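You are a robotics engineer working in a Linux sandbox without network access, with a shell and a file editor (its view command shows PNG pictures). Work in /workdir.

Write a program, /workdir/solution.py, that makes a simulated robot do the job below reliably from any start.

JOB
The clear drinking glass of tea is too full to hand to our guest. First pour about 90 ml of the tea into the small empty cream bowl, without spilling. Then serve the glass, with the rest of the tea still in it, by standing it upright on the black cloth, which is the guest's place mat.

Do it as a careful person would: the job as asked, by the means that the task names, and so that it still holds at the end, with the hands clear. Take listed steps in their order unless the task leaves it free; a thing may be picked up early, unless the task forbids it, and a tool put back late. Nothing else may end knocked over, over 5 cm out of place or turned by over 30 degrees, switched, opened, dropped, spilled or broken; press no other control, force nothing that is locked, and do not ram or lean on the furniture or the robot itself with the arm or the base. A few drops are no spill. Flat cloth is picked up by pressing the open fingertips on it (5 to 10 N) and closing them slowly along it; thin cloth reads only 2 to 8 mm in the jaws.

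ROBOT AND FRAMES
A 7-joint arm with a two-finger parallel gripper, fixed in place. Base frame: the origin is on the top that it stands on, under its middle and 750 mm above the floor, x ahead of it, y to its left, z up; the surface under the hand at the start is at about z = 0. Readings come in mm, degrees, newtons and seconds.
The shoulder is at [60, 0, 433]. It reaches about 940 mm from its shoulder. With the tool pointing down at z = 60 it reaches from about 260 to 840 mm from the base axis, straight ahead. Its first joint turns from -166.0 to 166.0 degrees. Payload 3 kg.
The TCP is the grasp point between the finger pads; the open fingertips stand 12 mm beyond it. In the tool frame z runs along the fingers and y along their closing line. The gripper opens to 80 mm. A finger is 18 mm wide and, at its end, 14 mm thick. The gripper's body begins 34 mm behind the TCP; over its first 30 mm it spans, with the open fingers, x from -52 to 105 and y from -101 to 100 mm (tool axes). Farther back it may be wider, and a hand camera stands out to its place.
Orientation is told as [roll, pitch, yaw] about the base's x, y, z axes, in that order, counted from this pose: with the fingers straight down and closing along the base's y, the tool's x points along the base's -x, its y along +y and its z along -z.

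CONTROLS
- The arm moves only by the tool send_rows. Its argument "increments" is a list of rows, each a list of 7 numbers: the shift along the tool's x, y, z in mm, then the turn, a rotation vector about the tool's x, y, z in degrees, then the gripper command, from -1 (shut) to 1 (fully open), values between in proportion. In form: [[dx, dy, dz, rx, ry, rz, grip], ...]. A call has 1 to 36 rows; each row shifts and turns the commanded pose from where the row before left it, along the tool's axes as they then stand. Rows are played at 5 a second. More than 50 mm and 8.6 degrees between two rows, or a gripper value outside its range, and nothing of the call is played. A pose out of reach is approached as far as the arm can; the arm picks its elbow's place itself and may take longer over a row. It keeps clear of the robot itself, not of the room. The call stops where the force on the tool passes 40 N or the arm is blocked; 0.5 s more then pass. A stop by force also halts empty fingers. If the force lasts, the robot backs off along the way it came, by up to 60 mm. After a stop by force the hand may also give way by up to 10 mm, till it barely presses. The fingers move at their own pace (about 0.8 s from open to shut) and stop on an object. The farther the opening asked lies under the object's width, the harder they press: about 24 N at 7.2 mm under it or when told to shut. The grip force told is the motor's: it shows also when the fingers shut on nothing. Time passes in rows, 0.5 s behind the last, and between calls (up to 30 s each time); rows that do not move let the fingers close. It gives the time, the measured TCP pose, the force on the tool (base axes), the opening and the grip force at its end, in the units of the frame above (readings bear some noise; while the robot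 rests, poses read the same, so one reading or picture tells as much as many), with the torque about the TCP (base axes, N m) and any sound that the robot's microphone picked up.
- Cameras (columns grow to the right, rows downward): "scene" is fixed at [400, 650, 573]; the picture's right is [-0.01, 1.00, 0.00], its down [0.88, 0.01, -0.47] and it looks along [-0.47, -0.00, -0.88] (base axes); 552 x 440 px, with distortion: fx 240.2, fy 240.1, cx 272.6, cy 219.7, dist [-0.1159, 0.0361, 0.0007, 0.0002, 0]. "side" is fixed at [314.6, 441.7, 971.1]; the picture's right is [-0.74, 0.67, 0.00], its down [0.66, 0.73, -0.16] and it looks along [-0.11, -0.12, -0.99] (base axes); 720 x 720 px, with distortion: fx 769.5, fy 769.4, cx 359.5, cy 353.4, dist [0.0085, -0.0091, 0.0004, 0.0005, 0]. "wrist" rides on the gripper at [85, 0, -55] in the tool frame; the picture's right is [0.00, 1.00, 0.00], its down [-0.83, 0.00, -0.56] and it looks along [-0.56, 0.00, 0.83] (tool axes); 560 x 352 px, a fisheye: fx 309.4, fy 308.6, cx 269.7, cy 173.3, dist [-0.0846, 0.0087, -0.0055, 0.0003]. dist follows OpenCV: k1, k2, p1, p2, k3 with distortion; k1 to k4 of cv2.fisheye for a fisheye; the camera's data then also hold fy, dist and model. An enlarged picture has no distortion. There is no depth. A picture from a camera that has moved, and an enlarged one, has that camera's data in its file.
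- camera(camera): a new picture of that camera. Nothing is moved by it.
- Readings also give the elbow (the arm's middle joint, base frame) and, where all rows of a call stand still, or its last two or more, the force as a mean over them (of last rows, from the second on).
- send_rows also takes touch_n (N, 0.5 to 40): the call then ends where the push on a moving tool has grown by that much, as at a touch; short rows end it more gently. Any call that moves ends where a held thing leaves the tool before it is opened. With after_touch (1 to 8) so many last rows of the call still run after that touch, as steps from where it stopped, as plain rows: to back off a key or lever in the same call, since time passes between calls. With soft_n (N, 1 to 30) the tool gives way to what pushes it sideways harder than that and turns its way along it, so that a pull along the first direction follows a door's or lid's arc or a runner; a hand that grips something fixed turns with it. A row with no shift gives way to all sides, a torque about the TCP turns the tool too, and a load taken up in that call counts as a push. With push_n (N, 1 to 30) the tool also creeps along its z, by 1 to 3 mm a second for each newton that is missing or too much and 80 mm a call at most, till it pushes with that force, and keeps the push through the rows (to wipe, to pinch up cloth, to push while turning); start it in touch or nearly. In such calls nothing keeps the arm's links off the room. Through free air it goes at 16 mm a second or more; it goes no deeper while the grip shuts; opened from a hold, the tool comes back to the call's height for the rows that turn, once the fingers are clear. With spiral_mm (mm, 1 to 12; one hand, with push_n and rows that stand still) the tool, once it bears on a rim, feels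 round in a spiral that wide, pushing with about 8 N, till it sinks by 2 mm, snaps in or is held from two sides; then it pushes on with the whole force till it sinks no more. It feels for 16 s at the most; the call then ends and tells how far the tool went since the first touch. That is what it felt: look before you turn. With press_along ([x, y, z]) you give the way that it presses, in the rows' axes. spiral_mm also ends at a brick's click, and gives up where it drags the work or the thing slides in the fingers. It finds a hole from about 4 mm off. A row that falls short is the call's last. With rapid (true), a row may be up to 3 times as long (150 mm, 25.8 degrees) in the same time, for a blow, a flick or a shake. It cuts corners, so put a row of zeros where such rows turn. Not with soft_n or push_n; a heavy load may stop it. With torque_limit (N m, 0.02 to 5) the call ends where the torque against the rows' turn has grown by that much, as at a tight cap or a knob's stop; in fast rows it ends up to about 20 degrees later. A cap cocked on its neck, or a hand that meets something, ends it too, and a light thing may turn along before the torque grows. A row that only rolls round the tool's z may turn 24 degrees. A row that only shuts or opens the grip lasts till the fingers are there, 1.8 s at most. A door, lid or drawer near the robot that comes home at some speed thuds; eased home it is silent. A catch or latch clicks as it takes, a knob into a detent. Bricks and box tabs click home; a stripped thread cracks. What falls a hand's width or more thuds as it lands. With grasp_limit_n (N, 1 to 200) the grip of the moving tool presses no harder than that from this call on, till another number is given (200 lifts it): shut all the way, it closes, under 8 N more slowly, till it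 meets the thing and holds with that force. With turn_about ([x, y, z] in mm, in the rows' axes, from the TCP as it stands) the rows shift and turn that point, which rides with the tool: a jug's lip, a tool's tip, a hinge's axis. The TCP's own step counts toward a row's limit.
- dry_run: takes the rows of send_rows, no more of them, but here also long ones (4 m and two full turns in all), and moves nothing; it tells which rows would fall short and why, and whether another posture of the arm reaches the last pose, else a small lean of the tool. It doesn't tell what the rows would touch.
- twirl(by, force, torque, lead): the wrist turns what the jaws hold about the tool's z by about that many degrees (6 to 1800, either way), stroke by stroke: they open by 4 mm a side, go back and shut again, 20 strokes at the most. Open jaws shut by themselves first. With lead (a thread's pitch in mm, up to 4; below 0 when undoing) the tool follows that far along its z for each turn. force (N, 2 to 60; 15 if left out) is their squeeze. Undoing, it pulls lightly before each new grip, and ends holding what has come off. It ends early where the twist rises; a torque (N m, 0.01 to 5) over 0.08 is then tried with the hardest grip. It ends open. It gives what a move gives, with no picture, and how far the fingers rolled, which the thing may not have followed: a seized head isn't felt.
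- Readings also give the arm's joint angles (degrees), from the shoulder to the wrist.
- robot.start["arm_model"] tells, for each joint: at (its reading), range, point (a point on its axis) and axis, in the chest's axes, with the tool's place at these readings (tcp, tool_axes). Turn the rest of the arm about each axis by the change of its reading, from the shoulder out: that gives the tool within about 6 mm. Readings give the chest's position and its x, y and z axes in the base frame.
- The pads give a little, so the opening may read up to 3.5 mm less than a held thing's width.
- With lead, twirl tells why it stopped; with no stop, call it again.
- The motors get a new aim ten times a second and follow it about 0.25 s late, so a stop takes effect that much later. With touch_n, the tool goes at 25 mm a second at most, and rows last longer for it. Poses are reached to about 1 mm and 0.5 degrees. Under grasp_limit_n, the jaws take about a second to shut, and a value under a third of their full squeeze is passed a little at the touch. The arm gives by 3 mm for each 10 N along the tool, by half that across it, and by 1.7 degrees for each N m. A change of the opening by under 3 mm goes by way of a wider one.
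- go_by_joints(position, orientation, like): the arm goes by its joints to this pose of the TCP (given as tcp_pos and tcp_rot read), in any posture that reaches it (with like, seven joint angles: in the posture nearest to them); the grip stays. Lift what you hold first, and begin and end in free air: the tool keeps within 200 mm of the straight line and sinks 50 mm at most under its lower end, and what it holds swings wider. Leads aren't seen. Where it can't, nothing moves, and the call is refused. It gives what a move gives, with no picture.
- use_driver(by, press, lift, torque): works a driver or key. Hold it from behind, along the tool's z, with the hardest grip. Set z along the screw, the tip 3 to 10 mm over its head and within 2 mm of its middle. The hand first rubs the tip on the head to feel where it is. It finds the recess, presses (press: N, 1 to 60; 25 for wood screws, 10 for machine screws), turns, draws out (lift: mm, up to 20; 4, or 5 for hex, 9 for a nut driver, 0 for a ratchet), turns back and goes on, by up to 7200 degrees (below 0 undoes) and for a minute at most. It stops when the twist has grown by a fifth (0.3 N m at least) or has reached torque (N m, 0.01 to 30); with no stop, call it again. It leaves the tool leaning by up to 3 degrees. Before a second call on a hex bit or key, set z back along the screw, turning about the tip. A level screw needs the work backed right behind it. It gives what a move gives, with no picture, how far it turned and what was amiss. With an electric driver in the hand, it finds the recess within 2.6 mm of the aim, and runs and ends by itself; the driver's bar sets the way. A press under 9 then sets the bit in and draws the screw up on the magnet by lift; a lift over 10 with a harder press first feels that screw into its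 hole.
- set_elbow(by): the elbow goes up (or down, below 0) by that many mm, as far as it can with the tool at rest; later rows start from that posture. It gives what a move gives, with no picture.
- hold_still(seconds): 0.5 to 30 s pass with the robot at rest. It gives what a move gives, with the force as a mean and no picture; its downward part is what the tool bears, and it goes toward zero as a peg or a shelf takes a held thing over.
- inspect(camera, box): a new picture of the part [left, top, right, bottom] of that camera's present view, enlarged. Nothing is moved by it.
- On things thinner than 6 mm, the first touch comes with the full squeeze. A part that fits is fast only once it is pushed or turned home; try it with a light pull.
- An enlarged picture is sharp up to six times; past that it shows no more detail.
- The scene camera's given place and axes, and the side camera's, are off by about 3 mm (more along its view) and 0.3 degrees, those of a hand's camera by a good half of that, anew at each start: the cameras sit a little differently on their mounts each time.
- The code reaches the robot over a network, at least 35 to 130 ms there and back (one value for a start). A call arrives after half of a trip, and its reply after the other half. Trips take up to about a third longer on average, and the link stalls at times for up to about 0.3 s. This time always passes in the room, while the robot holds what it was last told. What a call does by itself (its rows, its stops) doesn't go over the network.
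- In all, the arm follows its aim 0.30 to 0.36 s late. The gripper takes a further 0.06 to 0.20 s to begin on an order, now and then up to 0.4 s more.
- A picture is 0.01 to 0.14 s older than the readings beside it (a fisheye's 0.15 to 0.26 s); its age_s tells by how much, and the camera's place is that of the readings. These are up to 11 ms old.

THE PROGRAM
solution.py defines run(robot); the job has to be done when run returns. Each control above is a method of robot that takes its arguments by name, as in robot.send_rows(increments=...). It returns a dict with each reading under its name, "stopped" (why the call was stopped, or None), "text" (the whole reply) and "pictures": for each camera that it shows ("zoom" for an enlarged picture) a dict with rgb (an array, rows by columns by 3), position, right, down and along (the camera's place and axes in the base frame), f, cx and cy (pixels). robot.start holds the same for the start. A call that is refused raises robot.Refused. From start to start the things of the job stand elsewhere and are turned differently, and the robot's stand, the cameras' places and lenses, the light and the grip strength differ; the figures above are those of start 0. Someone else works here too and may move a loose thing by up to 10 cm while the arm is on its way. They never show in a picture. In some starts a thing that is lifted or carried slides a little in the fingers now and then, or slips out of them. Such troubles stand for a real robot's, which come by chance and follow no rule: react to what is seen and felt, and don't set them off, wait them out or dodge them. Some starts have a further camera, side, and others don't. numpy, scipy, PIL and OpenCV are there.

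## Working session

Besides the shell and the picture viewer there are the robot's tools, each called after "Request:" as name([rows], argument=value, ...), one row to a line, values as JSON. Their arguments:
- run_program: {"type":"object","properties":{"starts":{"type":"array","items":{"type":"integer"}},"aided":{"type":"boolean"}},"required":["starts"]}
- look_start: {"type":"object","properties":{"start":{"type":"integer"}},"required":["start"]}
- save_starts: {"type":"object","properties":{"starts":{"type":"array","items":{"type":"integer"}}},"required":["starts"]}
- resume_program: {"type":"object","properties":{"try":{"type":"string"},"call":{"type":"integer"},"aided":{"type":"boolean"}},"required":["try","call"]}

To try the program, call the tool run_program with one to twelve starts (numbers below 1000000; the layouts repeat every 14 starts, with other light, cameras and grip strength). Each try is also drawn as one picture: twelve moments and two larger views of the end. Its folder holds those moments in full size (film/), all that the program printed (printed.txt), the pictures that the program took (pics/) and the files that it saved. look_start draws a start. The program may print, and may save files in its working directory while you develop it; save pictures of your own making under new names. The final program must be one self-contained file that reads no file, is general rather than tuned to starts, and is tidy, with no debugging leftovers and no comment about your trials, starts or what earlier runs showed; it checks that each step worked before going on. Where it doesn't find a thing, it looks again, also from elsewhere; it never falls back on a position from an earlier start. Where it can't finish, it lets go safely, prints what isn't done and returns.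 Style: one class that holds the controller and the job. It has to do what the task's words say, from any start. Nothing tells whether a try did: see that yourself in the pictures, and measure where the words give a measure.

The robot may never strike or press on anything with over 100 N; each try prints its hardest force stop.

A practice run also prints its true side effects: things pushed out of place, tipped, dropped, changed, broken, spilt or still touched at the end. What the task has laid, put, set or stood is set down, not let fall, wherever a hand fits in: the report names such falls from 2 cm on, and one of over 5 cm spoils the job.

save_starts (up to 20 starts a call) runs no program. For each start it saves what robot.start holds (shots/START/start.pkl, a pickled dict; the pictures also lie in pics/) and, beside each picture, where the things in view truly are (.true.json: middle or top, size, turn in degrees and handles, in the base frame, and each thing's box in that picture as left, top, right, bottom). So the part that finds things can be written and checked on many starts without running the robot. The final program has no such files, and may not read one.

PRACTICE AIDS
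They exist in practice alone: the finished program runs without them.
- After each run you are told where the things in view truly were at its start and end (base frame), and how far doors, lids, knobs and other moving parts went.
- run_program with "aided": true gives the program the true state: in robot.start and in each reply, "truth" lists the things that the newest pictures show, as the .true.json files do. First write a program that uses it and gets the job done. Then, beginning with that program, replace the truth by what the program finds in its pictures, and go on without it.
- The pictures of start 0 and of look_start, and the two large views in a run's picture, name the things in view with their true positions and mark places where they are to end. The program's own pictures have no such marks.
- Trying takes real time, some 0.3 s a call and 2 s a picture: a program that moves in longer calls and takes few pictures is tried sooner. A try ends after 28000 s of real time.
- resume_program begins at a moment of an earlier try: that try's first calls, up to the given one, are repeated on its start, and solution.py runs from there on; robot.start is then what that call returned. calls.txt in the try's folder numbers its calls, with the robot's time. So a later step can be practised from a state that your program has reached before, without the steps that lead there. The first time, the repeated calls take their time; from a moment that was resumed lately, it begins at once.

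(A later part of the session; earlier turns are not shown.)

Request:
run_program(starts=[2,111,13,104], aided=true)

```text
start 2: the program ran to its end; ended at 118 s after 53 calls; force stops 0; side effects: none; picture: runs/013_start2/film.png
truly, at the start (base frame, mm): brush water glass middle [388.0, 670.0, 46.0], turned 156.0 degrees; brush bowl middle [363.0, 409.0, 23.0], turned 81.0 degrees; work cloth middle [122.0, 499.0, 1.0]; pen case lid middle [-11.0, 500.0, 22.0], turned to -0.0 degrees (shut 0.0, open 115.0); pen case middle [-11.0, 500.0, 7.0], turned 45.0 degrees; wash washi tape middle [-180.0, 446.0, 73.0], turned -123.0 degrees; narrow dotted washi tape middle [-170.0, 454.0, 63.0], turned 76.0 degrees; rosy sticker pack middle [-125.0, 353.0, 39.0], turned 0.0 degrees; blossom washi tape middle [-199.0, 450.0, 83.0], turned 53.0 degrees; landscape sticker pack middle [-133.0, 351.0, 38.0], turned 0.0 degrees; glitter washi tape middle [-191.0, 431.0, 69.0], turned -23.0 degrees; wide cloud washi tape middle [-158.0, 565.0, 79.0], turned 63.0 degrees; wide leaf washi tape middle [-176.0, 481.0, 57.0], turned 55.0 degrees; pebble sticker pack middle [-127.0, 335.0, 33.0], turned 0.0 degrees; wide garden washi tape middle [-187.0, 542.0, 88.0], turned 25.0 degrees; wide moss washi tape middle [-168.0, 525.0, 59.0], turned 40.0 degrees
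truly, at the end (base frame, mm): brush water glass middle [178.0, 520.0, 47.0], turned -175.0 degrees; brush bowl middle [365.0, 410.0, 23.0], turned 81.0 degrees; work cloth middle [122.0, 499.0, 1.0]; pen case lid middle [-10.0, 500.0, 22.0], turned to -0.0 degrees (shut 0.0, open 115.0); pen case middle [-11.0, 500.0, 7.0], turned 45.0 degrees; rosy sticker pack middle [-125.0, 353.0, 39.0], turned 0.0 degrees; landscape sticker pack middle [-133.0, 351.0, 38.0], turned 0.0 degrees; pebble sticker pack middle [-127.0, 335.0, 33.0], turned 0.0 degrees; narrow dotted washi tape middle [-170.0, 454.0, 63.0], turned 76.0 degrees; bunny sticker book middle [-144.0, 357.0, 29.0], turned 0.0 degrees; eraser middle [-77.0, 543.0, 7.0], turned 63.0 degrees; wash washi tape middle [-180.0, 446.0, 73.0], turned -123.0 degrees; mini glue bottle middle [-102.0, 503.0, 11.0], turned -21.0 degrees; memo flag pack middle [-118.0, 435.0, 1.0], turned -26.0 degrees; bear sticker book middle [-144.0, 336.0, 27.0], turned 0.0 degrees; memo block middle [-117.0, 483.0, 3.0], turned -29.0 degrees
truly, parts that move: pen case lid turns from 0 (shut) to 115 (open) degrees: -0 at the start, -0 to -0 on the way, -0 at the end; resin lamp switch slides from 0 (shut) to 12 (open) mm: 0 at the start, 0 to 0 on the way, 0 at the end; resin lamp drawer slides from 0 (shut) to 105 (open) mm: 0 at the start, 0 to 0 on the way, 0 at the end
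Done: about 77 ml are in the bowl, and the glass stands on the cloth.

start 111: the program ran to its end; ended at 371 s after 399 calls; force stops 0; side effects: none; picture: runs/013_start111/film.png
truly, at the start (base frame, mm): brush water glass middle [825.0, -412.0, 46.0], turned -78.0 degrees; brush bowl middle [448.0, -491.0, 23.0], turned 146.0 degrees; work cloth middle [500.0, -121.0, 1.0]
truly, at the end (base frame, mm): brush water glass middle [824.0, -412.0, 46.0], turned -69.0 degrees; brush bowl middle [496.0, -488.0, 23.0], turned 158.0 degrees; work cloth middle [500.0, -121.0, 1.0]; blossom washi tape middle [450.0, 199.0, 83.0], turned -37.0 degrees; meadow washi tape middle [460.0, 256.0, 73.0], turned -163.0 degrees; poppy washi tape middle [466.0, 298.0, 74.0], turned -21.0 degrees; lavender washi tape middle [437.0, 230.0, 65.0], turned -105.0 degrees; aster washi tape middle [471.0, 327.0, 78.0], turned -30.0 degrees; dahlia washi tape middle [470.0, 230.0, 73.0], turned -19.0 degrees; glitter washi tape middle [430.0, 191.0, 69.0], turned -113.0 degrees; wash washi tape middle [446.0, 180.0, 73.0], turned 147.0 degrees; plain washi tape middle [462.0, 269.0, 60.0], turned -41.0 degrees; wave washi tape middle [469.0, 223.0, 63.0], turned -19.0 degrees; wide candy washi tape middle [519.0, 245.0, 76.0], turned -63.0 degrees; narrow dotted washi tape middle [454.0, 170.0, 63.0], turned -14.0 degrees; wide lantern washi tape middle [508.0, 296.0, 67.0], turned -13.0 degrees
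truly, parts that move: resin lamp switch slides from 0 (shut) to 12 (open) mm: 0 at the start, 0 to 0 on the way, 0 at the end; resin lamp drawer slides from 0 (shut) to 105 (open) mm: 0 at the start, 0 to 0 on the way, 0 at the end; pen case lid turns from 0 (shut) to 115 (open) degrees: -0 at the start, -0 to -0 on the way, -0 at the end
Setback: the glass has slid too far in the fingers.
Setback: the glass has slid too far in the fingers.
Setback: no bowl is to be seen standing on the desk.
Setback: no bowl is to be seen standing on the desk.
Setback: no bowl is to be seen standing on the desk.
Setback: no bowl is to be seen standing on the desk.
Not done: 71 of 90 ml are poured, and the glass is not served.

start 13: the program ran to its end; ended at 218 s after 106 calls; force stops 0; side effects: none; picture: runs/013_start13/film.png
truly, at the start (base frame, mm): brush water glass middle [825.0, -412.0, 46.0], turned -78.0 degrees; brush bowl middle [448.0, -491.0, 23.0], turned 146.0 degrees; work cloth middle [500.0, -121.0, 1.0]; pen case lid middle [500.0, 11.0, 22.0], turned to -0.0 degrees (shut 0.0, open 115.0); pen case middle [500.0, 11.0, 7.0], turned -45.0 degrees
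truly, at the end (base frame, mm): brush water glass middle [580.0, -178.0, 47.0], turned -34.0 degrees; brush bowl middle [448.0, -491.0, 23.0], turned 145.0 degrees; work cloth middle [500.0, -121.0, 1.0]; pen case lid middle [500.0, 11.0, 22.0], turned to -0.0 degrees (shut 0.0, open 115.0); pen case middle [500.0, 11.0, 7.0], turned -45.0 degrees; eraser middle [543.0, 78.0, 7.0], turned -27.0 degrees
truly, parts that move: pen case lid turns from 0 (shut) to 115 (open) degrees: -0 at the start, -0 to -0 on the way, -0 at the end; resin lamp switch slides from 0 (shut) to 12 (open) mm: 0 at the start, 0 to 0 on the way, 0 at the end; resin lamp drawer slides from 0 (shut) to 105 (open) mm: 0 at the start, 0 to 0 on the way, 0 at the end
Setback: the glass is not seen standing on the cloth.
Done: about 95 ml are in the bowl, and the glass stands on the cloth.

start 104: the program ran to its end; ended at 266 s after 115 calls; force stops 0; side effects: none; picture: runs/013_start104/film.png
truly, at the start (base frame, mm): brush water glass middle [339.0, 773.0, 46.0], turned 161.0 degrees; brush bowl middle [300.0, 393.0, 23.0], turned 129.0 degrees; work cloth middle [51.0, 500.0, 1.0]; pen case lid middle [-81.0, 500.0, 22.0], turned to -0.0 degrees (shut 0.0, open 115.0); pen case middle [-81.0, 500.0, 7.0], turned 45.0 degrees; eraser middle [-148.0, 543.0, 7.0], turned 63.0 degrees; mini glue bottle middle [-173.0, 503.0, 11.0], turned -21.0 degrees; wide cloud washi tape middle [-229.0, 565.0, 79.0], turned 63.0 degrees; rosy sticker pack middle [-196.0, 353.0, 39.0], turned 0.0 degrees
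truly, at the end (base frame, mm): brush water glass middle [61.0, 538.0, 47.0], turned -180.0 degrees; brush bowl middle [300.0, 405.0, 23.0], turned 127.0 degrees; work cloth middle [51.0, 500.0, 1.0]; pen case lid middle [-81.0, 500.0, 22.0], turned to -0.0 degrees (shut 0.0, open 115.0); pen case middle [-81.0, 500.0, 7.0], turned 45.0 degrees; eraser middle [-148.0, 543.0, 7.0], turned 63.0 degrees; rosy sticker pack middle [-196.0, 353.0, 39.0], turned 0.0 degrees; mini glue bottle middle [-173.0, 503.0, 11.0], turned -21.0 degrees; landscape sticker pack middle [-203.0, 351.0, 38.0], turned 0.0 degrees; pebble sticker pack middle [-198.0, 335.0, 33.0], turned 0.0 degrees; memo flag pack middle [-189.0, 435.0, 1.0], turned -26.0 degrees; memo block middle [-188.0, 483.0, 3.0], turned -29.0 degrees; mini memo pad middle [-166.0, 559.0, 6.0], turned 63.0 degrees; bunny sticker book middle [-215.0, 357.0, 29.0], turned 0.0 degrees; narrow dotted washi tape middle [-241.0, 454.0, 63.0], turned 76.0 degrees; vine sticker pack middle [-224.0, 370.0, 35.0], turned 0.0 degrees
truly, parts that move: pen case lid turns from 0 (shut) to 115 (open) degrees: -0 at the start, -0 to -0 on the way, -0 at the end; resin lamp switch slides from 0 (shut) to 12 (open) mm: 0 at the start, 0 to 0 on the way, 0 at the end; resin lamp drawer slides from 0 (shut) to 105 (open) mm: 0 at the start, 0 to 0 on the way, 0 at the end
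Setback: the glass has slid too far in the fingers.
Done: about 104 ml are in the bowl, and the glass stands on the cloth.
```

```bash
cd /workdir/runs && cut -c1-190 013_start104/log.txt
```

```text
    #4 fit_glass -> ([340.6, 771.4, 89.1], 0.39)  err [1.6, -1.6]
    #5 fit_bowl -> ([300.4, 392.6], 0.96)  err [0.4, -0.4]
    #5 look_for glass bowl -> {glass:[340.6, 771.4], bowl:[300.4, 392.6]} 
[6 16s] go_by t5.6  [223.6, 365.5, 399.9] q [65, -24, 1, 148, 1, 55, -1] F [0.4, -0.5, 0.0] w 79.9 0.0 
    #10 fit_glass -> ([340.6, 771.4, 89.1], 0.39)  err [1.6, -1.6]
    #11 fit_bowl -> ([300.5, 392.0], 0.96)  err [0.5, -1.0]
    #11 look_for glass bowl -> {glass:[340.6, 771.4], bowl:[300.5, 392.0]} 
    #11 plan_posture -> (95.01, [32.5, 36.1, 32.8, 108.2, 119.2, 24.2, 24.7]) 
[12 77s] go_by t29.2  [352.5, 632.1, 260.6] q [33, 36, 33, 108, 120, 24, 25] F [-0.3, -0.3, -0.1] w 79.9 0.0 
    #13 fit_mount -> ([83.7, 0.4, -54.2], 0.95) 
    #14 fit_glass -> ([339.6, 771.5, 91.5], 0.74)  err [0.6, -1.5]
[15 84s] send_8 t32.2  [344.9, 716.2, 130.6] q [38, 68, 29, 86, 125, 52, 5] F [-0.4, -0.2, 0.3] w 79.9 0.0 
    #16 fit_glass -> ([338.6, 772.3, 91.1], 0.62)  err [-0.4, -0.7]
[17 89s] send_14 t36.6  [343.4, 718.1, 58.9] q [41, 79, 26, 76, 123, 54, 6] F [0.3, -0.7, 0.6] w 79.9 0.1 
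    #18 fit_glass -> ([338.8, 772.6, 92.0], 0.42)  err [-0.2, -0.4]
[19 93s] send_8 t39.1  [341.5, 742.2, 58.0] q [44, 82, 27, 68, 122, 51, 8] F [0.8, -0.3, 0.1] w 79.9 0.1 
    #20 fit_glass -> ([338.6, 772.5, 91.9], 0.52)  err [-0.4, -0.5]
[21 97s] send_8 t41.7  [339.9, 766.2, 58.1] q [48, 85, 26, 60, 122, 48, 11] F [-0.4, -0.4, 0.8] w 79.9 0.0 
[22 99s] send_1 t43.4  [339.7, 766.2, 58.0] q [48, 85, 26, 60, 122, 48, 11] F [0.14, -0.12, 0.26] w 76.8 27.0 
    #23 fit_hold -> ([33.3, 0.3, 6.6, -0.3], 0.71)  err [0.7, 0.4, -0.1] tilt 0.3 true 0
    #23 fit_level -> (62.25, 0.51)  ml 188.6
[24 110s] send_11 t48.0  [339.0, 765.5, 128.8] q [44, 74, 28, 73, 125, 47, 9] F [0.1, 0.6, -4.7] w 76.8 27.3 
    #25 fit_hold -> ([33.1, -0.2, 6.9, -0.4], 0.85)  err [0.2, 0.2, 0.6] tilt 0.3 true 0
[26 126s] hold_ t60.1  [338.9, 765.5, 128.8] q [44, 74, 28, 73, 125, 47, 9] F [-0.04, -0.01, -4.55] w 76.8 27.3 
    #26 load -> 4.55  ml 195.7
    #26 gauge -> 188.59 
    #26 brim_tilt -> 39.71 
    #26 plan_pour -> (0.08, 88.45, [7.3, 46.8, 22.5, 143.8, 117.4, 78.6, -14.6]) 
[27 144s] send_25 t66.3  [300.1, 275.8, 135.9] q [7, 24, 20, 158, 119, 55, -4] F [0.7, 0.1, -3.8] w 76.8 27.2 
    #28 fit_hold -> ([33.0, -0.0, 6.7, -0.5], 0.86)  err [0.6, 0.1, 0.4] tilt 27.7 true 28
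    #28 fit_bowl -> ([299.9, 394.0], 0.99)  err [-0.1, 1.0]
[29 161s] send_7 t70.2  [300.4, 322.8, 106.3] q [12, 32, 22, 150, 127, 52, -8] F [-0.5, 0.2, -4.6] w 76.8 27.1 
    #30 fit_hold -> ([33.6, 0.1, 5.9, -0.7], 0.82)  err [0.5, 0.5, -0.1] tilt 28.0 true 28
    #30 fit_bowl -> ([300.0, 394.8], 0.94)  err [-0.0, 1.8]
    #30 brim_tilt -> 57.74 
[31 170s] send_3 t72.9  [300.6, 324.5, 97.5] q [12, 34, 21, 149, 127, 53, -10] F [0.2, -0.6, -5.2] w 76.8 26.8 
[32 189s] send_13 t76.2  [300.8, 324.6, 97.0] q [14, 34, 20, 149, 127, 53, -9] F [0.2, -0.8, -4.4] w 76.9 26.9 
   MOVED brush bowl [300.0, 393.0, 23.0] [300.0, 400.0, 23.0]
[33 192s] send_5 t77.9  [298.1, 279.1, 134.8] q [9, 23, 19, 158, 120, 55, -4] F [-0.4, 0.2, -4.4] w 76.9 27.1 
[34 196s] send_9 t80.5  [301.5, 387.9, 129.7] q [9, 46, 22, 143, 118, 79, -14] F [0.3, 0.0, -4.5] w 76.9 26.9 
    #35 fit_hold -> ([32.9, 0.1, 2.6, -11.4], 0.67)  err [0.7, -0.1, -0.8] tilt 10.7 true 13
    #35 fit_level -> (54.45, 0.83)  ml 158.7
[36 211s] hold_ t92.3  [301.4, 387.7, 130.2] q [9, 46, 22, 144, 118, 79, -14] F [-0.02, -0.09, -4.22] w 76.9 26.8 
    #36 load -> 4.22  ml 162.1
    #36 gauge -> 158.70 
    #36 brim_tilt -> 46.49 
    #36 plan_pour -> (0.08, 88.70, [12.0, 38.4, 23.2, 146.5, 125.2, 68.2, -10.4]) 
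[37 216s] send_10 t95.5  [299.8, 277.1, 137.9] q [12, 19, 22, 157, 124, 42, 0] F [0.6, -0.2, -4.5] w 76.9 26.7 
    #38 fit_hold -> ([31.8, 0.4, -0.5, -16.4], 0.70)  err [0.9, 0.3, -0.0] tilt 22.8 true 25
    #38 fit_bowl -> ([299.7, 401.1], 0.99)  err [-0.3, 1.1]
PRINT Setback: the glass has slid too far in the fingers.
[39 222s] send_2 t98.2  [299.9, 277.2, 137.9] q [12, 19, 22, 157, 124, 42, 0] F [0.28, -0.11, -4.06] w 76.9 27.4 
[40 229s] send_25 t103.9  [339.3, 764.2, 133.7] q [48, 69, 28, 72, 121, 27, 18] F [-0.3, -0.5, -3.2] w 76.9 26.6 
    #41 fit_hold -> ([32.1, 0.3, -0.3, -15.6], 0.68)  err [1.0, -0.1, 0.1] tilt 0.9 true 3
[42 237s] send_10 t108.7  [339.8, 763.4, 81.7] q [49, 76, 27, 65, 120, 30, 17] F [-0.2, -0.1, -4.4] w 76.9 26.8 
    #43 fit_hold -> ([32.3, 0.1, -0.1, -14.9], 0.63)  err [1.0, 0.1, -0.9] tilt 0.8 true 2
[44 247s] send_19 t113.8 stopped in row 15: the force on the tool changed by as much  [339.8, 763.4, 60.8] q [50, 80, 26, 62, 119, 31, 17] F [-0.4, -0.1, -3.0] w 76.9 26.7 
[45 249s] send_1 t115.4  [339.7, 763.5, 61.4] q [50, 80, 26, 62, 119, 31, 17] F [0.4, -1.1, 0.2] w 80.1 0.1 
[46 251s] send_2 t116.5  [339.7, 758.1, 61.1] q [49, 79, 27, 64, 120, 31, 16] F [0.1, -0.5, 0.5] w 80.1 0.0 
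[47 253s] send_9 t119.0  [343.7, 714.6, 61.9] q [42, 73, 28, 77, 122, 35, 9] F [-0.1, 0.4, -0.2] w 80.1 0.1 
[48 255s] send_10 t121.7  [343.7, 712.6, 261.0] q [39, 47, 36, 91, 113, 15, 29] F [-0.6, 0.0, 0.5] w 80.1 0.0 
    #52 fit_glass -> ([340.4, 769.9, 88.4], 0.38)  err [1.4, -1.1]
    #53 fit_bowl -> ([-749.6, 50.0], 0.42)  err [-1049.6, -350.0]
    #54 fit_bowl -> ([500.6, -272.5], 0.12)  err [200.6, -672.5]
    #55 fit_bowl -> ([558.8, -21.5], 0.11)  err [258.8, -421.5]
    #56 fit_bowl -> ([-97.5, 603.1], 0.29)  err [-397.5, 203.1]
    #57 fit_bowl -> ([498.7, 815.1], 0.21)  err [198.7, 415.1]
    #57 look_for glass bowl -> {glass:[340.4, 769.9]} 
[58 286s] go_by t128.2  [197.2, 375.9, 400.1] q [68, -24, 2, 148, 1, 56, -1] F [-0.2, 0.3, 0.4] w 80.1 0.0 
    #62 fit_glass -> ([340.4, 770.0, 88.8], 0.38)  err [1.4, -1.0]
    #63 fit_bowl -> ([300.2, 397.8], 0.97)  err [0.2, -2.2]
    #63 look_for glass bowl -> {glass:[340.4, 770.0], bowl:[300.2, 397.8]} 
    #63 plan_posture -> (99.98, [47.6, 32.9, 13.2, 108.5, 111.7, 35.5, 36.5]) 
[64 349s] go_by t146.3  [365.0, 632.1, 260.1] q [49, 33, 12, 108, 112, 36, 37] F [-0.1, -0.3, -0.2] w 80.1 0.1 
    #65 fit_mount -> ([83.8, 0.4, -54.1], 0.95) 
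    #66 fit_glass -> ([340.1, 770.3, 91.1], 0.76)  err [1.1, -0.7]
[67 361s] send_8 t149.3  [349.4, 715.7, 132.3] q [47, 65, 15, 85, 126, 60, 15] F [0.9, -0.2, -0.3] w 80.1 0.0 
    #68 fit_glass -> ([338.8, 771.2, 91.4], 0.61)  err [-0.2, 0.2]
[69 371s] send_14 t153.6  [347.4, 716.6, 59.0] q [49, 77, 15, 74, 125, 61, 15] F [0.9, -0.1, 0.1] w 80.1 0.0 
    #70 fit_glass -> ([338.6, 771.4, 91.7], 0.41)  err [-0.4, 0.4]
[71 379s] send_8 t156.0  [343.2, 742.2, 58.9] q [51, 80, 15, 67, 124, 58, 17] F [1.0, 0.0, 0.5] w 80.1 0.0 
    #72 fit_glass -> ([338.7, 771.7, 91.5], 0.50)  err [-0.3, 0.7]
[73 387s] send_8 t158.5  [338.6, 765.7, 59.7] q [54, 84, 15, 60, 124, 55, 20] F [-0.3, -0.5, -0.1] w 80.1 0.0 
[74 391s] send_1 t160.2  [338.9, 765.7, 59.7] q [54, 84, 15, 60, 124, 55, 20] F [0.33, -0.12, 0.43] w 76.9 27.1 
    #75 fit_hold -> ([31.4, 0.3, 5.8, 0.1], 0.68)  err [0.6, 0.2, 0.5] tilt 0.3 true 0
    #75 fit_level -> (53.87, 0.56)  ml 156.5
[76 404s] send_11 t164.3  [338.3, 765.8, 132.1] q [52, 71, 16, 72, 126, 54, 19] F [-0.2, 0.3, -3.5] w 76.9 26.6 
    #77 fit_hold -> ([31.3, 0.4, 6.0, -0.0], 0.81)  err [0.9, 0.7, 0.7] tilt 0.3 true 0
[78 436s] hold_ t176.3  [338.1, 765.9, 131.9] q [52, 71, 16, 72, 126, 54, 19] F [-0.01, 0.01, -4.25] w 76.9 26.4 
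    #78 load -> 4.25  ml 165.1
    #78 gauge -> 156.48 
    #78 brim_tilt -> 46.94 
    #78 plan_pour -> (0.08, 88.86, [24.4, 43.2, 10.0, 144.3, 123.4, 88.1, -9.6]) 
[79 453s] send_25 t182.5  [298.3, 284.4, 136.6] q [26, 22, 4, 158, 122, 61, -1] F [0.9, 1.0, -4.1] w 76.9 27.4 
    #80 fit_hold -> ([31.7, -0.1, 5.5, 0.3], 0.82)  err [0.6, 0.2, -0.3] tilt 28.1 true 28
    #80 fit_bowl -> ([300.0, 401.4], 0.99)  err [-0.0, 1.4]
[81 477s] send_8 t186.0  [298.4, 333.7, 105.7] q [31, 30, 6, 151, 129, 60, -3] F [-0.7, -0.5, -4.6] w 76.9 26.9 
    #82 fit_hold -> ([31.6, 0.3, 5.3, 0.0], 0.85)  err [0.8, -0.4, -0.1] tilt 27.8 true 28
    #82 fit_bowl -> ([300.6, 401.6], 0.91)  err [0.6, 1.6]
    #82 brim_tilt -> 57.74 
[83 506s] send_2 t188.4  [299.4, 333.6, 97.9] q [31, 32, 6, 150, 129, 60, -4] F [0.7, -0.8, -4.0] w 76.9 27.0 
[84 564s] send_13 t191.7  [299.2, 334.0, 98.9] q [31, 32, 6, 150, 130, 60, -4] F [0.4, -0.7, -4.2] w 76.9 26.9 
   MOVED brush bowl [300.0, 400.0, 23.0] [300.0, 405.0, 23.0]
[85 569s] send_5 t193.4  [299.1, 287.7, 135.8] q [28, 22, 4, 158, 122, 61, -1] F [0.4, -0.9, -4.0] w 76.9 27.1 
[86 576s] send_9 t195.9  [300.7, 397.5, 131.9] q [26, 43, 9, 144, 124, 88, -9] F [-0.3, 1.6, -3.7] w 76.9 26.9 
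    #87 fit_hold -> ([30.9, 0.3, 1.6, -10.8], 0.63)  err [1.0, 0.1, 0.4] tilt 10.7 true 9
    #87 fit_level -> (48.62, 0.83)  ml 136.8
[88 616s] hold_ t208.2  [300.7, 397.9, 131.8] q [26, 43, 10, 144, 124, 88, -9] F [-0.02, -0.03, -3.92] w 76.9 26.6 
    #88 load -> 3.92  ml 131.5
    #88 gauge -> 136.78 
    #88 brim_tilt -> 50.69 
    #88 plan_pour -> (0.09, 84.06, [30.2, 35.2, 10.3, 148.4, 136.1, 77.3, -6.6]) 
[89 631s] send_10 t211.4  [288.8, 287.4, 138.2] q [31, 17, 9, 159, 133, 46, 2] F [-0.2, -0.9, -3.5] w 76.9 27.1 
    #90 fit_hold -> ([31.0, 0.1, 1.1, -10.8], 0.65)  err [0.7, -0.3, 0.4] tilt 27.8 true 29
    #90 fit_bowl -> ([300.2, 406.2], 0.99)  err [0.2, 1.2]
[91 648s] send_8 t215.4  [293.4, 336.4, 107.5] q [36, 26, 9, 150, 140, 46, 0] F [0.1, 0.2, -3.8] w 76.9 26.6 
    #92 fit_hold -> ([30.8, 0.1, 1.1, -11.1], 0.66)  err [0.8, -0.7, 0.5] tilt 27.4 true 29
    #92 fit_bowl -> ([299.8, 406.2], 1.00)  err [-0.2, 1.2]
    #92 brim_tilt -> 57.74 
[93 662s] send_2 t218.2  [292.6, 337.4, 99.6] q [36, 28, 9, 149, 141, 46, -1] F [0.0, -0.1, -3.7] w 76.9 26.7 
[94 703s] send_13 t221.6  [292.6, 336.8, 100.2] q [40, 27, 6, 150, 141, 46, 0] F [1.0, 0.4, -3.3] w 77.0 26.2 
[95 710s] send_5 t223.3  [288.1, 293.0, 138.7] q [36, 16, 5, 159, 135, 46, 3] F [-0.6, -0.5, -3.3] w 77.0 26.7 
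[96 717s] send_9 t225.8  [299.8, 399.0, 134.1] q [33, 35, 9, 148, 137, 77, -5] F [0.5, 0.2, -3.4] w 77.0 26.8 
    #97 fit_hold -> ([30.4, 0.4, 1.1, -12.2], 0.61)  err [0.2, -0.1, 0.6] tilt 1.1 true 2
    #97 fit_level -> (34.38, 0.80)  ml 84.6
[98 743s] hold_ t237.7  [299.7, 398.8, 134.0] q [33, 35, 9, 148, 137, 77, -5] F [0.01, -0.01, -3.52] w 77.0 26.8 
    #98 load -> 3.52  ml 90.7
    #98 gauge -> 84.64 
    #101 look_for -> {} 
    #101 plan_serving -> (1.04, [59.9, 540.0], 120.00) 
[102 768s] send_14 t244.4  [63.6, 533.3, 134.1] q [52, 40, 22, 135, 129, 63, -4] F [0.4, 0.6, -3.7] w 77.0 25.7 
    #103 fit_hold -> ([31.5, 0.1, 3.7, -7.7], 0.62)  err [0.6, 0.4, -0.1] tilt 4.4 true 2
[104 779s] send_10 t249.3  [62.9, 532.4, 81.8] q [52, 52, 19, 129, 126, 70, -8] F [-0.7, 0.3, -3.5] w 77.0 26.8 
    #105 fit_hold -> ([29.8, -0.4, 4.0, -9.9], 0.60)  err [-0.5, -0.4, 2.1] tilt 2.2 true 2
[106 795s] send_19 t254.2 stopped in row 14: the force on the tool changed by as much  [63.7, 531.2, 62.6] q [53, 54, 18, 127, 126, 69, -9] F [-0.2, 0.7, -3.4] w 77.0 26.9 
[107 799s] send_1 t255.8  [63.7, 531.5, 62.9] q [53, 54, 18, 127, 126, 69, -9] F [0.1, -0.1, -0.4] w 79.9 0.1 
[108 800s] send_2 t256.9  [66.7, 526.7, 63.6] q [53, 54, 18, 128, 126, 69, -9] F [0.2, -0.1, -0.2] w 79.9 0.1 
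[109 803s] send_9 t259.4  [88.4, 488.8, 62.9] q [49, 53, 16, 132, 121, 72, -10] F [0.2, -0.1, 0.2] w 79.9 0.1 
[110 806s] send_10 t262.1  [88.2, 489.5, 260.6] q [51, 7, 27, 149, 125, 46, 20] F [0.4, -0.8, 0.1] w 79.9 0.0 
[111 808s] send_5 t263.8  [129.1, 420.7, 261.2] q [45, -1, 22, 159, 116, 54, 22] F [0.2, 0.8, 1.0] w 79.9 0.0 
    #115 fit_glass -> ([60.8, 535.4, 90.2], 0.66)  err [-0.2, -2.6]
    #115 look_for glass -> {glass:[60.8, 535.4]} 
    #115 on_cloth -> True 
PRINT Done: about 104 ml are in the bowl, and the glass stands on the cloth.
```

```bash
cd /workdir/runs && cut -c1-170 013_start111/log.txt | head -150 | grep -v 'fit_glass\|brim'
```

```text
    #5 fit_bowl -> ([448.3, -491.2], 0.99)  err [0.3, -0.2]
    #5 look_for glass bowl -> {glass:[826.3, -413.1], bowl:[448.3, -491.2]} 
[6 14s] go_by t4.7  [374.8, -247.1, 400.1] q [-37, -24, -1, 148, 0, 56, 0] F [0.3, 0.8, 0.1] w 79.9 0.1 
    #11 fit_bowl -> ([447.8, -493.2], 0.99)  err [-0.2, -2.2]
    #11 look_for glass bowl -> {glass:[826.2, -413.1], bowl:[447.8, -493.2]} 
    #11 plan_posture -> (-18.34, [-56.2, 40.4, 28.3, 97.5, 159.4, 16.7, -3.0]) 
[12 72s] go_by t29.6  [693.2, -368.6, 259.5] q [-54, 39, 25, 98, 158, 18, 0] F [-0.3, 0.5, 0.3] w 79.9 0.1 
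    #13 fit_mount -> ([85.8, 0.8, -55.4], 0.94) 
[15 79s] send_8 t32.6  [772.8, -395.7, 132.5] q [-48, 69, 21, 78, 153, 51, -3] F [-0.6, 0.3, -0.5] w 79.9 0.1 
[17 84s] send_14 t36.9  [772.7, -395.4, 58.6] q [-45, 81, 19, 66, 151, 52, -2] F [0.1, 0.3, 0.8] w 79.9 0.2 
[19 87s] send_8 t39.4  [797.5, -404.0, 58.6] q [-42, 86, 18, 54, 150, 47, 2] F [0.8, 0.4, 0.1] w 79.9 0.0 
[21 90s] send_7 t41.7  [819.2, -410.6, 58.8] q [-36, 95, 17, 35, 149, 39, 8] F [-0.2, -0.8, -0.5] w 79.9 0.1 
[22 92s] send_1 t43.5  [819.2, -410.5, 58.8] q [-36, 95, 17, 35, 149, 39, 8] F [-0.01, 0.27, 0.11] w 76.4 39.3 
    #23 fit_hold -> ([32.6, 0.1, 7.1, 0.4], 0.84)  err [0.8, 0.5, 0.9] tilt 0.3 true 0
    #23 fit_level -> (61.95, 0.70)  ml 187.4
[24 101s] send_11 t48.1  [819.2, -410.4, 130.8] q [-42, 78, 20, 58, 151, 42, 1] F [-0.2, -0.8, -4.2] w 76.4 38.7 
    #25 fit_hold -> ([32.5, 0.2, 7.2, 0.6], 0.91)  err [0.7, -0.4, 0.4] tilt 0.6 true 0
[26 118s] hold_ t60.2  [819.2, -410.5, 131.1] q [-42, 78, 20, 58, 151, 42, 1] F [0.04, -0.01, -4.45] w 76.4 39.2 
    #26 load -> 4.45  ml 185.5
    #26 gauge -> 187.43 
    #26 plan_pour -> (0.25, 3.16, [-78.3, 54.7, 8.8, 106.5, 100.8, 79.0, 17.2]) 
[27 135s] send_26 t66.7  [333.0, -501.1, 136.4] q [-73, 39, -2, 118, 90, 61, 25] F [-0.3, 0.1, -3.7] w 75.3 34.3 
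    #28 fit_hold -> ([32.6, 0.1, 7.9, 0.6], 0.94)  err [1.2, 0.2, -0.6] tilt 28.1 true 28
    #28 fit_bowl -> ([447.3, -491.0], 1.00)  err [-0.7, 0.0]
[29 153s] send_7 t70.4  [376.8, -496.7, 107.1] q [-70, 44, 0, 114, 94, 58, 24] F [0.0, -0.2, -3.8] w 75.3 34.5 
    #30 fit_hold -> ([32.7, 0.0, 8.0, 0.8], 0.94)  err [1.0, -0.3, -0.6] tilt 28.3 true 28
    #30 fit_bowl -> ([448.8, -491.4], 0.92)  err [0.8, -0.4]
[31 165s] send_3 t73.2  [378.5, -496.6, 98.9] q [-70, 46, 0, 113, 95, 58, 24] F [-0.6, 0.0, -4.1] w 75.3 33.9 
[32 183s] send_13 t76.5  [378.7, -496.6, 98.9] q [-71, 46, 1, 113, 94, 58, 24] F [-0.6, -0.1, -3.8] w 74.8 33.0 
[33 186s] send_5 t78.2  [333.7, -499.7, 137.7] q [-74, 39, -2, 118, 90, 62, 25] F [-0.3, 0.6, -4.2] w 74.8 33.0 
[34 189s] send_9 t80.7  [442.3, -493.8, 131.9] q [-77, 54, 8, 106, 101, 79, 18] F [0.0, -0.8, -2.5] w 74.7 33.1 
    #35 fit_hold -> ([33.8, 0.1, 15.0, -1.3], 0.89)  err [0.1, -0.0, 0.2] tilt 1.0 true 2
    #35 fit_level -> (42.62, 0.71)  ml 114.6
[36 204s] hold_ t92.8  [442.3, -493.8, 131.8] q [-77, 54, 8, 106, 101, 79, 17] F [0.05, -0.03, -3.7] w 74.7 33.4 
    #36 load -> 3.70  ml 109.1
    #36 gauge -> 114.56 
PRINT Setback: the glass has slid too far in the fingers.
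[37 207s] send_2 t93.9  [442.3, -493.8, 131.8] q [-77, 54, 8, 106, 101, 79, 17] F [0.3, -0.2, -3.0] w 74.7 33.2 
[38 213s] send_20 t98.6  [810.6, -408.1, 129.6] q [-46, 77, 25, 61, 149, 41, -2] F [-0.6, -0.1, -4.6] w 74.7 33.2 
    #39 fit_hold -> ([34.0, 0.1, 14.6, -0.8], 0.90)  err [0.6, -0.0, -0.2] tilt 0.6 true 0
[40 221s] send_10 t103.2  [811.5, -408.3, 78.2] q [-43, 87, 23, 50, 147, 41, 1] F [-0.2, 0.5, -3.4] w 74.7 32.4 
    #41 fit_hold -> ([34.1, -0.0, 14.9, -1.2], 0.83)  err [0.5, 0.1, 0.4] tilt 0.4 true 1
[42 229s] send_17 t108.1 stopped in row 14: the force on the tool changed by as much  [811.0, -407.8, 58.2] q [-41, 92, 22, 44, 146, 40, 3] F [0.6, -0.5, -3.7] w 74.7 33.
[43 230s] send_1 t109.6  [811.0, -407.8, 58.2] q [-41, 91, 22, 44, 146, 40, 3] F [0.3, 0.5, -0.6] w 80.1 0.0 
[44 231s] send_2 t110.7  [805.4, -406.1, 58.4] q [-43, 89, 23, 48, 146, 42, 2] F [0.6, 0.3, -0.8] w 80.1 0.1 
[45 233s] send_9 t113.2  [763.3, -392.5, 58.4] q [-50, 80, 24, 70, 148, 51, -5] F [0.6, -0.7, 0.2] w 80.1 0.1 
[46 235s] send_11 t116.2  [765.0, -393.3, 260.3] q [-47, 53, 25, 74, 153, 6, 4] F [-0.4, 0.1, -0.5] w 80.1 0.0 
    #51 fit_bowl -> ([449.3, -492.9], 0.99)  err [-0.7, -1.9]
    #51 look_for glass bowl -> {glass:[828.9, -412.9], bowl:[449.3, -492.9]} 
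[52 251s] go_by t123.0  [375.4, -246.3, 399.6] q [-38, -24, 0, 148, 0, 56, 0] F [-0.9, 0.6, 0.3] w 80.1 0.1 
    #57 fit_bowl -> ([449.2, -493.0], 0.99)  err [-0.8, -2.0]
    #57 look_for glass bowl -> {glass:[826.7, -414.0], bowl:[449.2, -493.0]} 
    #57 plan_posture -> (-18.38, [-56.1, 40.5, 28.2, 97.3, 159.3, 16.7, -3.0]) 
[58 319s] go_by t145.6  [694.1, -369.8, 259.9] q [-54, 40, 26, 98, 158, 17, 0] F [0.3, 0.5, -0.8] w 80.1 0.1 
    #59 fit_mount -> ([85.8, 0.8, -55.4], 0.94) 
[61 332s] send_8 t148.6  [772.7, -397.3, 132.8] q [-48, 69, 21, 78, 153, 51, -3] F [0.3, -1.1, 0.5] w 80.1 0.0 
[63 342s] send_14 t152.9  [772.2, -395.9, 59.3] q [-45, 80, 19, 67, 151, 52, -2] F [-0.6, 0.2, 0.6] w 80.1 0.1 
[65 351s] send_8 t155.4  [796.9, -403.7, 58.5] q [-42, 86, 18, 54, 151, 47, 1] F [-0.1, -0.1, 0.3] w 80.1 0.2 
[67 359s] send_7 t157.7  [819.4, -410.6, 59.0] q [-36, 96, 16, 34, 149, 39, 8] F [0.0, 0.0, -0.2] w 80.1 0.1 
[68 362s] send_1 t159.4  [819.4, -410.7, 59.0] q [-36, 96, 16, 34, 149, 39, 8] F [0.0, 0.16, 0.21] w 75.1 38.7 
    #69 fit_hold -> ([32.6, -0.1, 7.0, 0.5], 0.72)  err [1.0, -0.2, -0.4] tilt 0.5 true 0
    #69 fit_level -> (43.09, 0.85)  ml 116.3
[70 378s] send_11 t163.7  [819.0, -410.9, 131.3] q [-43, 78, 21, 58, 152, 42, 0] F [-0.3, 0.2, -3.0] w 77.8 38.9 
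    #71 fit_hold -> ([-4.6, -0.5, 6.0, -1.6], 0.47)  err [0.1, 1.4, 1.5] tilt 1.7 true 2
[72 411s] hold_ t175.7  [818.9, -410.9, 131.1] q [-43, 78, 21, 58, 152, 42, 0] F [0.01, 0.03, -3.7] w 77.8 39.1 
    #72 load -> 3.70  ml 109.1
    #72 gauge -> 116.27 
    #72 plan_pour -> (0.25, 3.27, [-78.2, 54.8, 8.8, 106.3, 100.8, 78.9, 17.3]) 
[73 443s] send_26 t182.2  [334.1, -499.4, 137.2] q [-73, 39, -2, 118, 90, 61, 26] F [0.8, -0.2, -4.1] w 77.8 38.8 
    #74 fit_hold -> ([-1.6, -0.2, 6.4, -24.8], 0.61)  err [0.1, 1.9, -0.3] tilt 2.7 true 2
    #74 fit_bowl -> ([450.6, -490.7], 1.00)  err [0.6, 0.3]
PRINT Setback: the glass has slid too far in the fingers.
[75 454s] send_2 t184.7  [334.1, -499.5, 137.0] q [-73, 39, -2, 118, 90, 61, 26] F [-0.07, -0.13, -3.84] w 77.8 38.4 
[76 494s] send_26 t190.6  [819.8, -410.5, 167.4] q [-30, 74, 9, 46, 132, 6, 36] F [-0.2, 0.4, -3.6] w 77.9 38.3 
   MOVED brush bowl [450.0, -491.0, 23.0] [496.0, -488.0, 23.0]
    #77 fit_hold -> ([-4.6, -0.2, 8.0, -23.9], 0.59)  err [0.7, -0.3, 0.8] tilt 1.1 true 4
[78 514s] send_9 t195.1  [819.0, -411.3, 119.3] q [-29, 83, 7, 38, 133, 8, 36] F [0.2, -0.1, -4.1] w 77.9 38.8 
    #79 fit_hold -> ([-3.5, 0.3, 9.4, -20.0], 0.62)  err [0.6, 0.2, -0.6] tilt 4.0 true 3
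[80 534s] send_22 t199.9 stopped in row 15: the force on the tool changed by as much  [819.0, -410.7, 98.8] q [-28, 88, 7, 32, 133, 9, 36] F [-0.5, -0.1, -2.4] w 77.9 38.
[81 538s] send_1 t201.5  [818.9, -410.6, 98.7] q [-29, 87, 7, 33, 134, 9, 35] F [0.2, 0.2, -0.1] w 80.0 0.0 
[82 544s] send_5 t203.2  [813.8, -409.4, 73.5] q [-28, 93, 4, 27, 132, 10, 40] F [-0.1, -0.4, 0.0] w 80.0 0.1 
[83 550s] send_9 t205.7  [772.3, -395.9, 73.3] q [-44, 76, 22, 60, 151, 19, 0] F [0.2, -0.3, 0.3] w 80.0 0.1 
[84 557s] send_10 t208.4  [771.1, -395.3, 260.0] q [-46, 54, 24, 72, 153, 6, 4] F [-0.2, -0.2, -1.0] w 80.0 0.0 
    #89 fit_bowl -> ([442.7, -468.3], 0.07)  err [-53.3, 19.7]
    #90 fit_bowl -> ([427.7, -499.6], 0.12)  err [-68.3, -11.6]
    #91 fit_bowl -> ([166.2, -483.3], 0.18)  err [-329.8, 4.7]
    #92 fit_bowl -> ([356.0, 403.4], 0.32)  err [-140.0, 891.4]
    #93 fit_bowl -> ([769.1, 192.4], 0.24)  err [273.1, 680.4]
    #94 fit_bowl -> ([458.4, -778.2], 0.13)  err [-37.6, -290.2]
    #95 fit_bowl -> ([712.9, 130.2], 0.23)  err [216.9, 618.2]
    #96 fit_bowl -> ([603.7, 25.2], 0.22)  err [107.7, 513.2]
    #96 look_for glass bowl -> {glass:[827.9, -412.2]} 
[97 607s] go_by t216.8  [412.8, -189.5, 400.1] q [-28, -24, 0, 148, 0, 55, 0] F [0.8, -0.6, -0.1] w 80.0 0.1 
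    #102 fit_bowl -> ([443.2, -469.9], 0.06)  err [-52.8, 18.1]
    #103 fit_bowl -> ([427.7, -499.6], 0.11)  err [-68.3, -11.6]
    #104 fit_bowl -> ([476.3, -507.9], 0.08)  err [-19.7, -19.9]
    #105 fit_bowl -> ([479.5, 196.9], 0.22)  err [-16.5, 684.9]
    #106 fit_bowl -> ([166.1, -483.2], 0.18)  err [-329.9, 4.8]
    #107 fit_bowl -> ([356.0, 403.4], 0.32)  err [-140.0, 891.4]
    #108 fit_bowl -> ([769.1, 192.4], 0.23)  err [273.1, 680.4]
    #109 fit_bowl -> ([642.9, 350.8], 0.31)  err [146.9, 838.8]
    #110 fit_bowl -> ([457.0, -776.9], 0.13)  err [-39.0, -288.9]
    #110 look_for glass bowl -> {glass:[825.2, -413.3]} 
[111 657s] go_by t222.9  [239.8, -357.0, 399.7] q [-62, -24, -2, 148, -1, 56, 1] F [-0.7, -0.4, -0.6] w 80.0 0.0 
    #116 fit_bowl -> ([442.7, -468.4], 0.08)  err [-53.3, 19.6]
    #117 fit_bowl -> ([427.8, -499.6], 0.11)  err [-68.2, -11.6]
    #118 fit_bowl -> ([448.5, -463.7], 0.07)  err [-47.5, 24.3]
    #119 fit_bowl -> ([167.1, -495.1], 0.20)  err [-328.9, -7.1]
    #120 fit_bowl -> ([458.3, -777.8], 0.13)  err [-37.7, -289.8]
    #121 fit_bowl -> ([606.4, 22.7], 0.29)  err [110.4, 510.7]
    #122 fit_bowl -> ([708.8, 134.6], 0.18)  err [212.8, 622.6]
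    #123 fit_bowl -> ([606.6, 28.1], 0.31)  err [110.6, 516.1]
    #123 look_for glass bowl -> {glass:[825.1, -413.3]} 
[124 702s] go_by t229.7  [457.4, 47.1, 399.5] q [6, -24, 0, 148, 0, 56, 0] F [0.1, 0.4, 0.7] w 80.0 0.1 
    #129 fit_bowl -> ([442.9, -468.3], 0.08)  err [-53.1, 19.7]
    #130 fit_bowl -> ([427.7, -499.6], 0.11)  err [-68.3, -11.6]
    #131 fit_bowl -> ([166.0, -483.2], 0.18)  err [-330.0, 4.8]
    #132 fit_bowl -> ([477.0, -437.5], 0.11)  err [-19.0, 50.5]
    #133 fit_bowl -> ([643.0, 350.8], 0.31)  err [147.0, 838.8]
    #134 fit_bowl -> ([769.1, 192.2], 0.24)  err [273.1, 680.2]
    #135 fit_bowl -> ([536.3, -11.7], 0.22)  err [40.3, 476.3]
    #136 fit_bowl -> ([456.9, -776.8], 0.14)  err [-39.1, -288.8]
    #136 look_for glass bowl -> {glass:[825.2, -413.3]} 
[137 735s] go_by t237.1  [2.6, -395.8, 399.7] q [-96, -24, -2, 148, -1, 56, 1] F [0.0, 0.0, -0.8] w 80.0 0.0 
    #142 fit_bowl -> ([442.8, -468.5], 0.07)  err [-53.2, 19.5]
    #143 fit_bowl -> ([427.7, -499.7], 0.12)  err [-68.3, -11.7]
    #144 fit_bowl -> ([435.7, -469.3], 0.08)  err [-60.3, 18.7]
    #145 fit_bowl -> ([166.1, -483.2], 0.19)  err [-329.9, 4.8]
    #146 fit_bowl -> ([356.1, 403.7], 0.34)  err [-139.9, 891.7]
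    #147 fit_bowl -> ([769.1, 192.4], 0.23)  err [273.1, 680.4]
```

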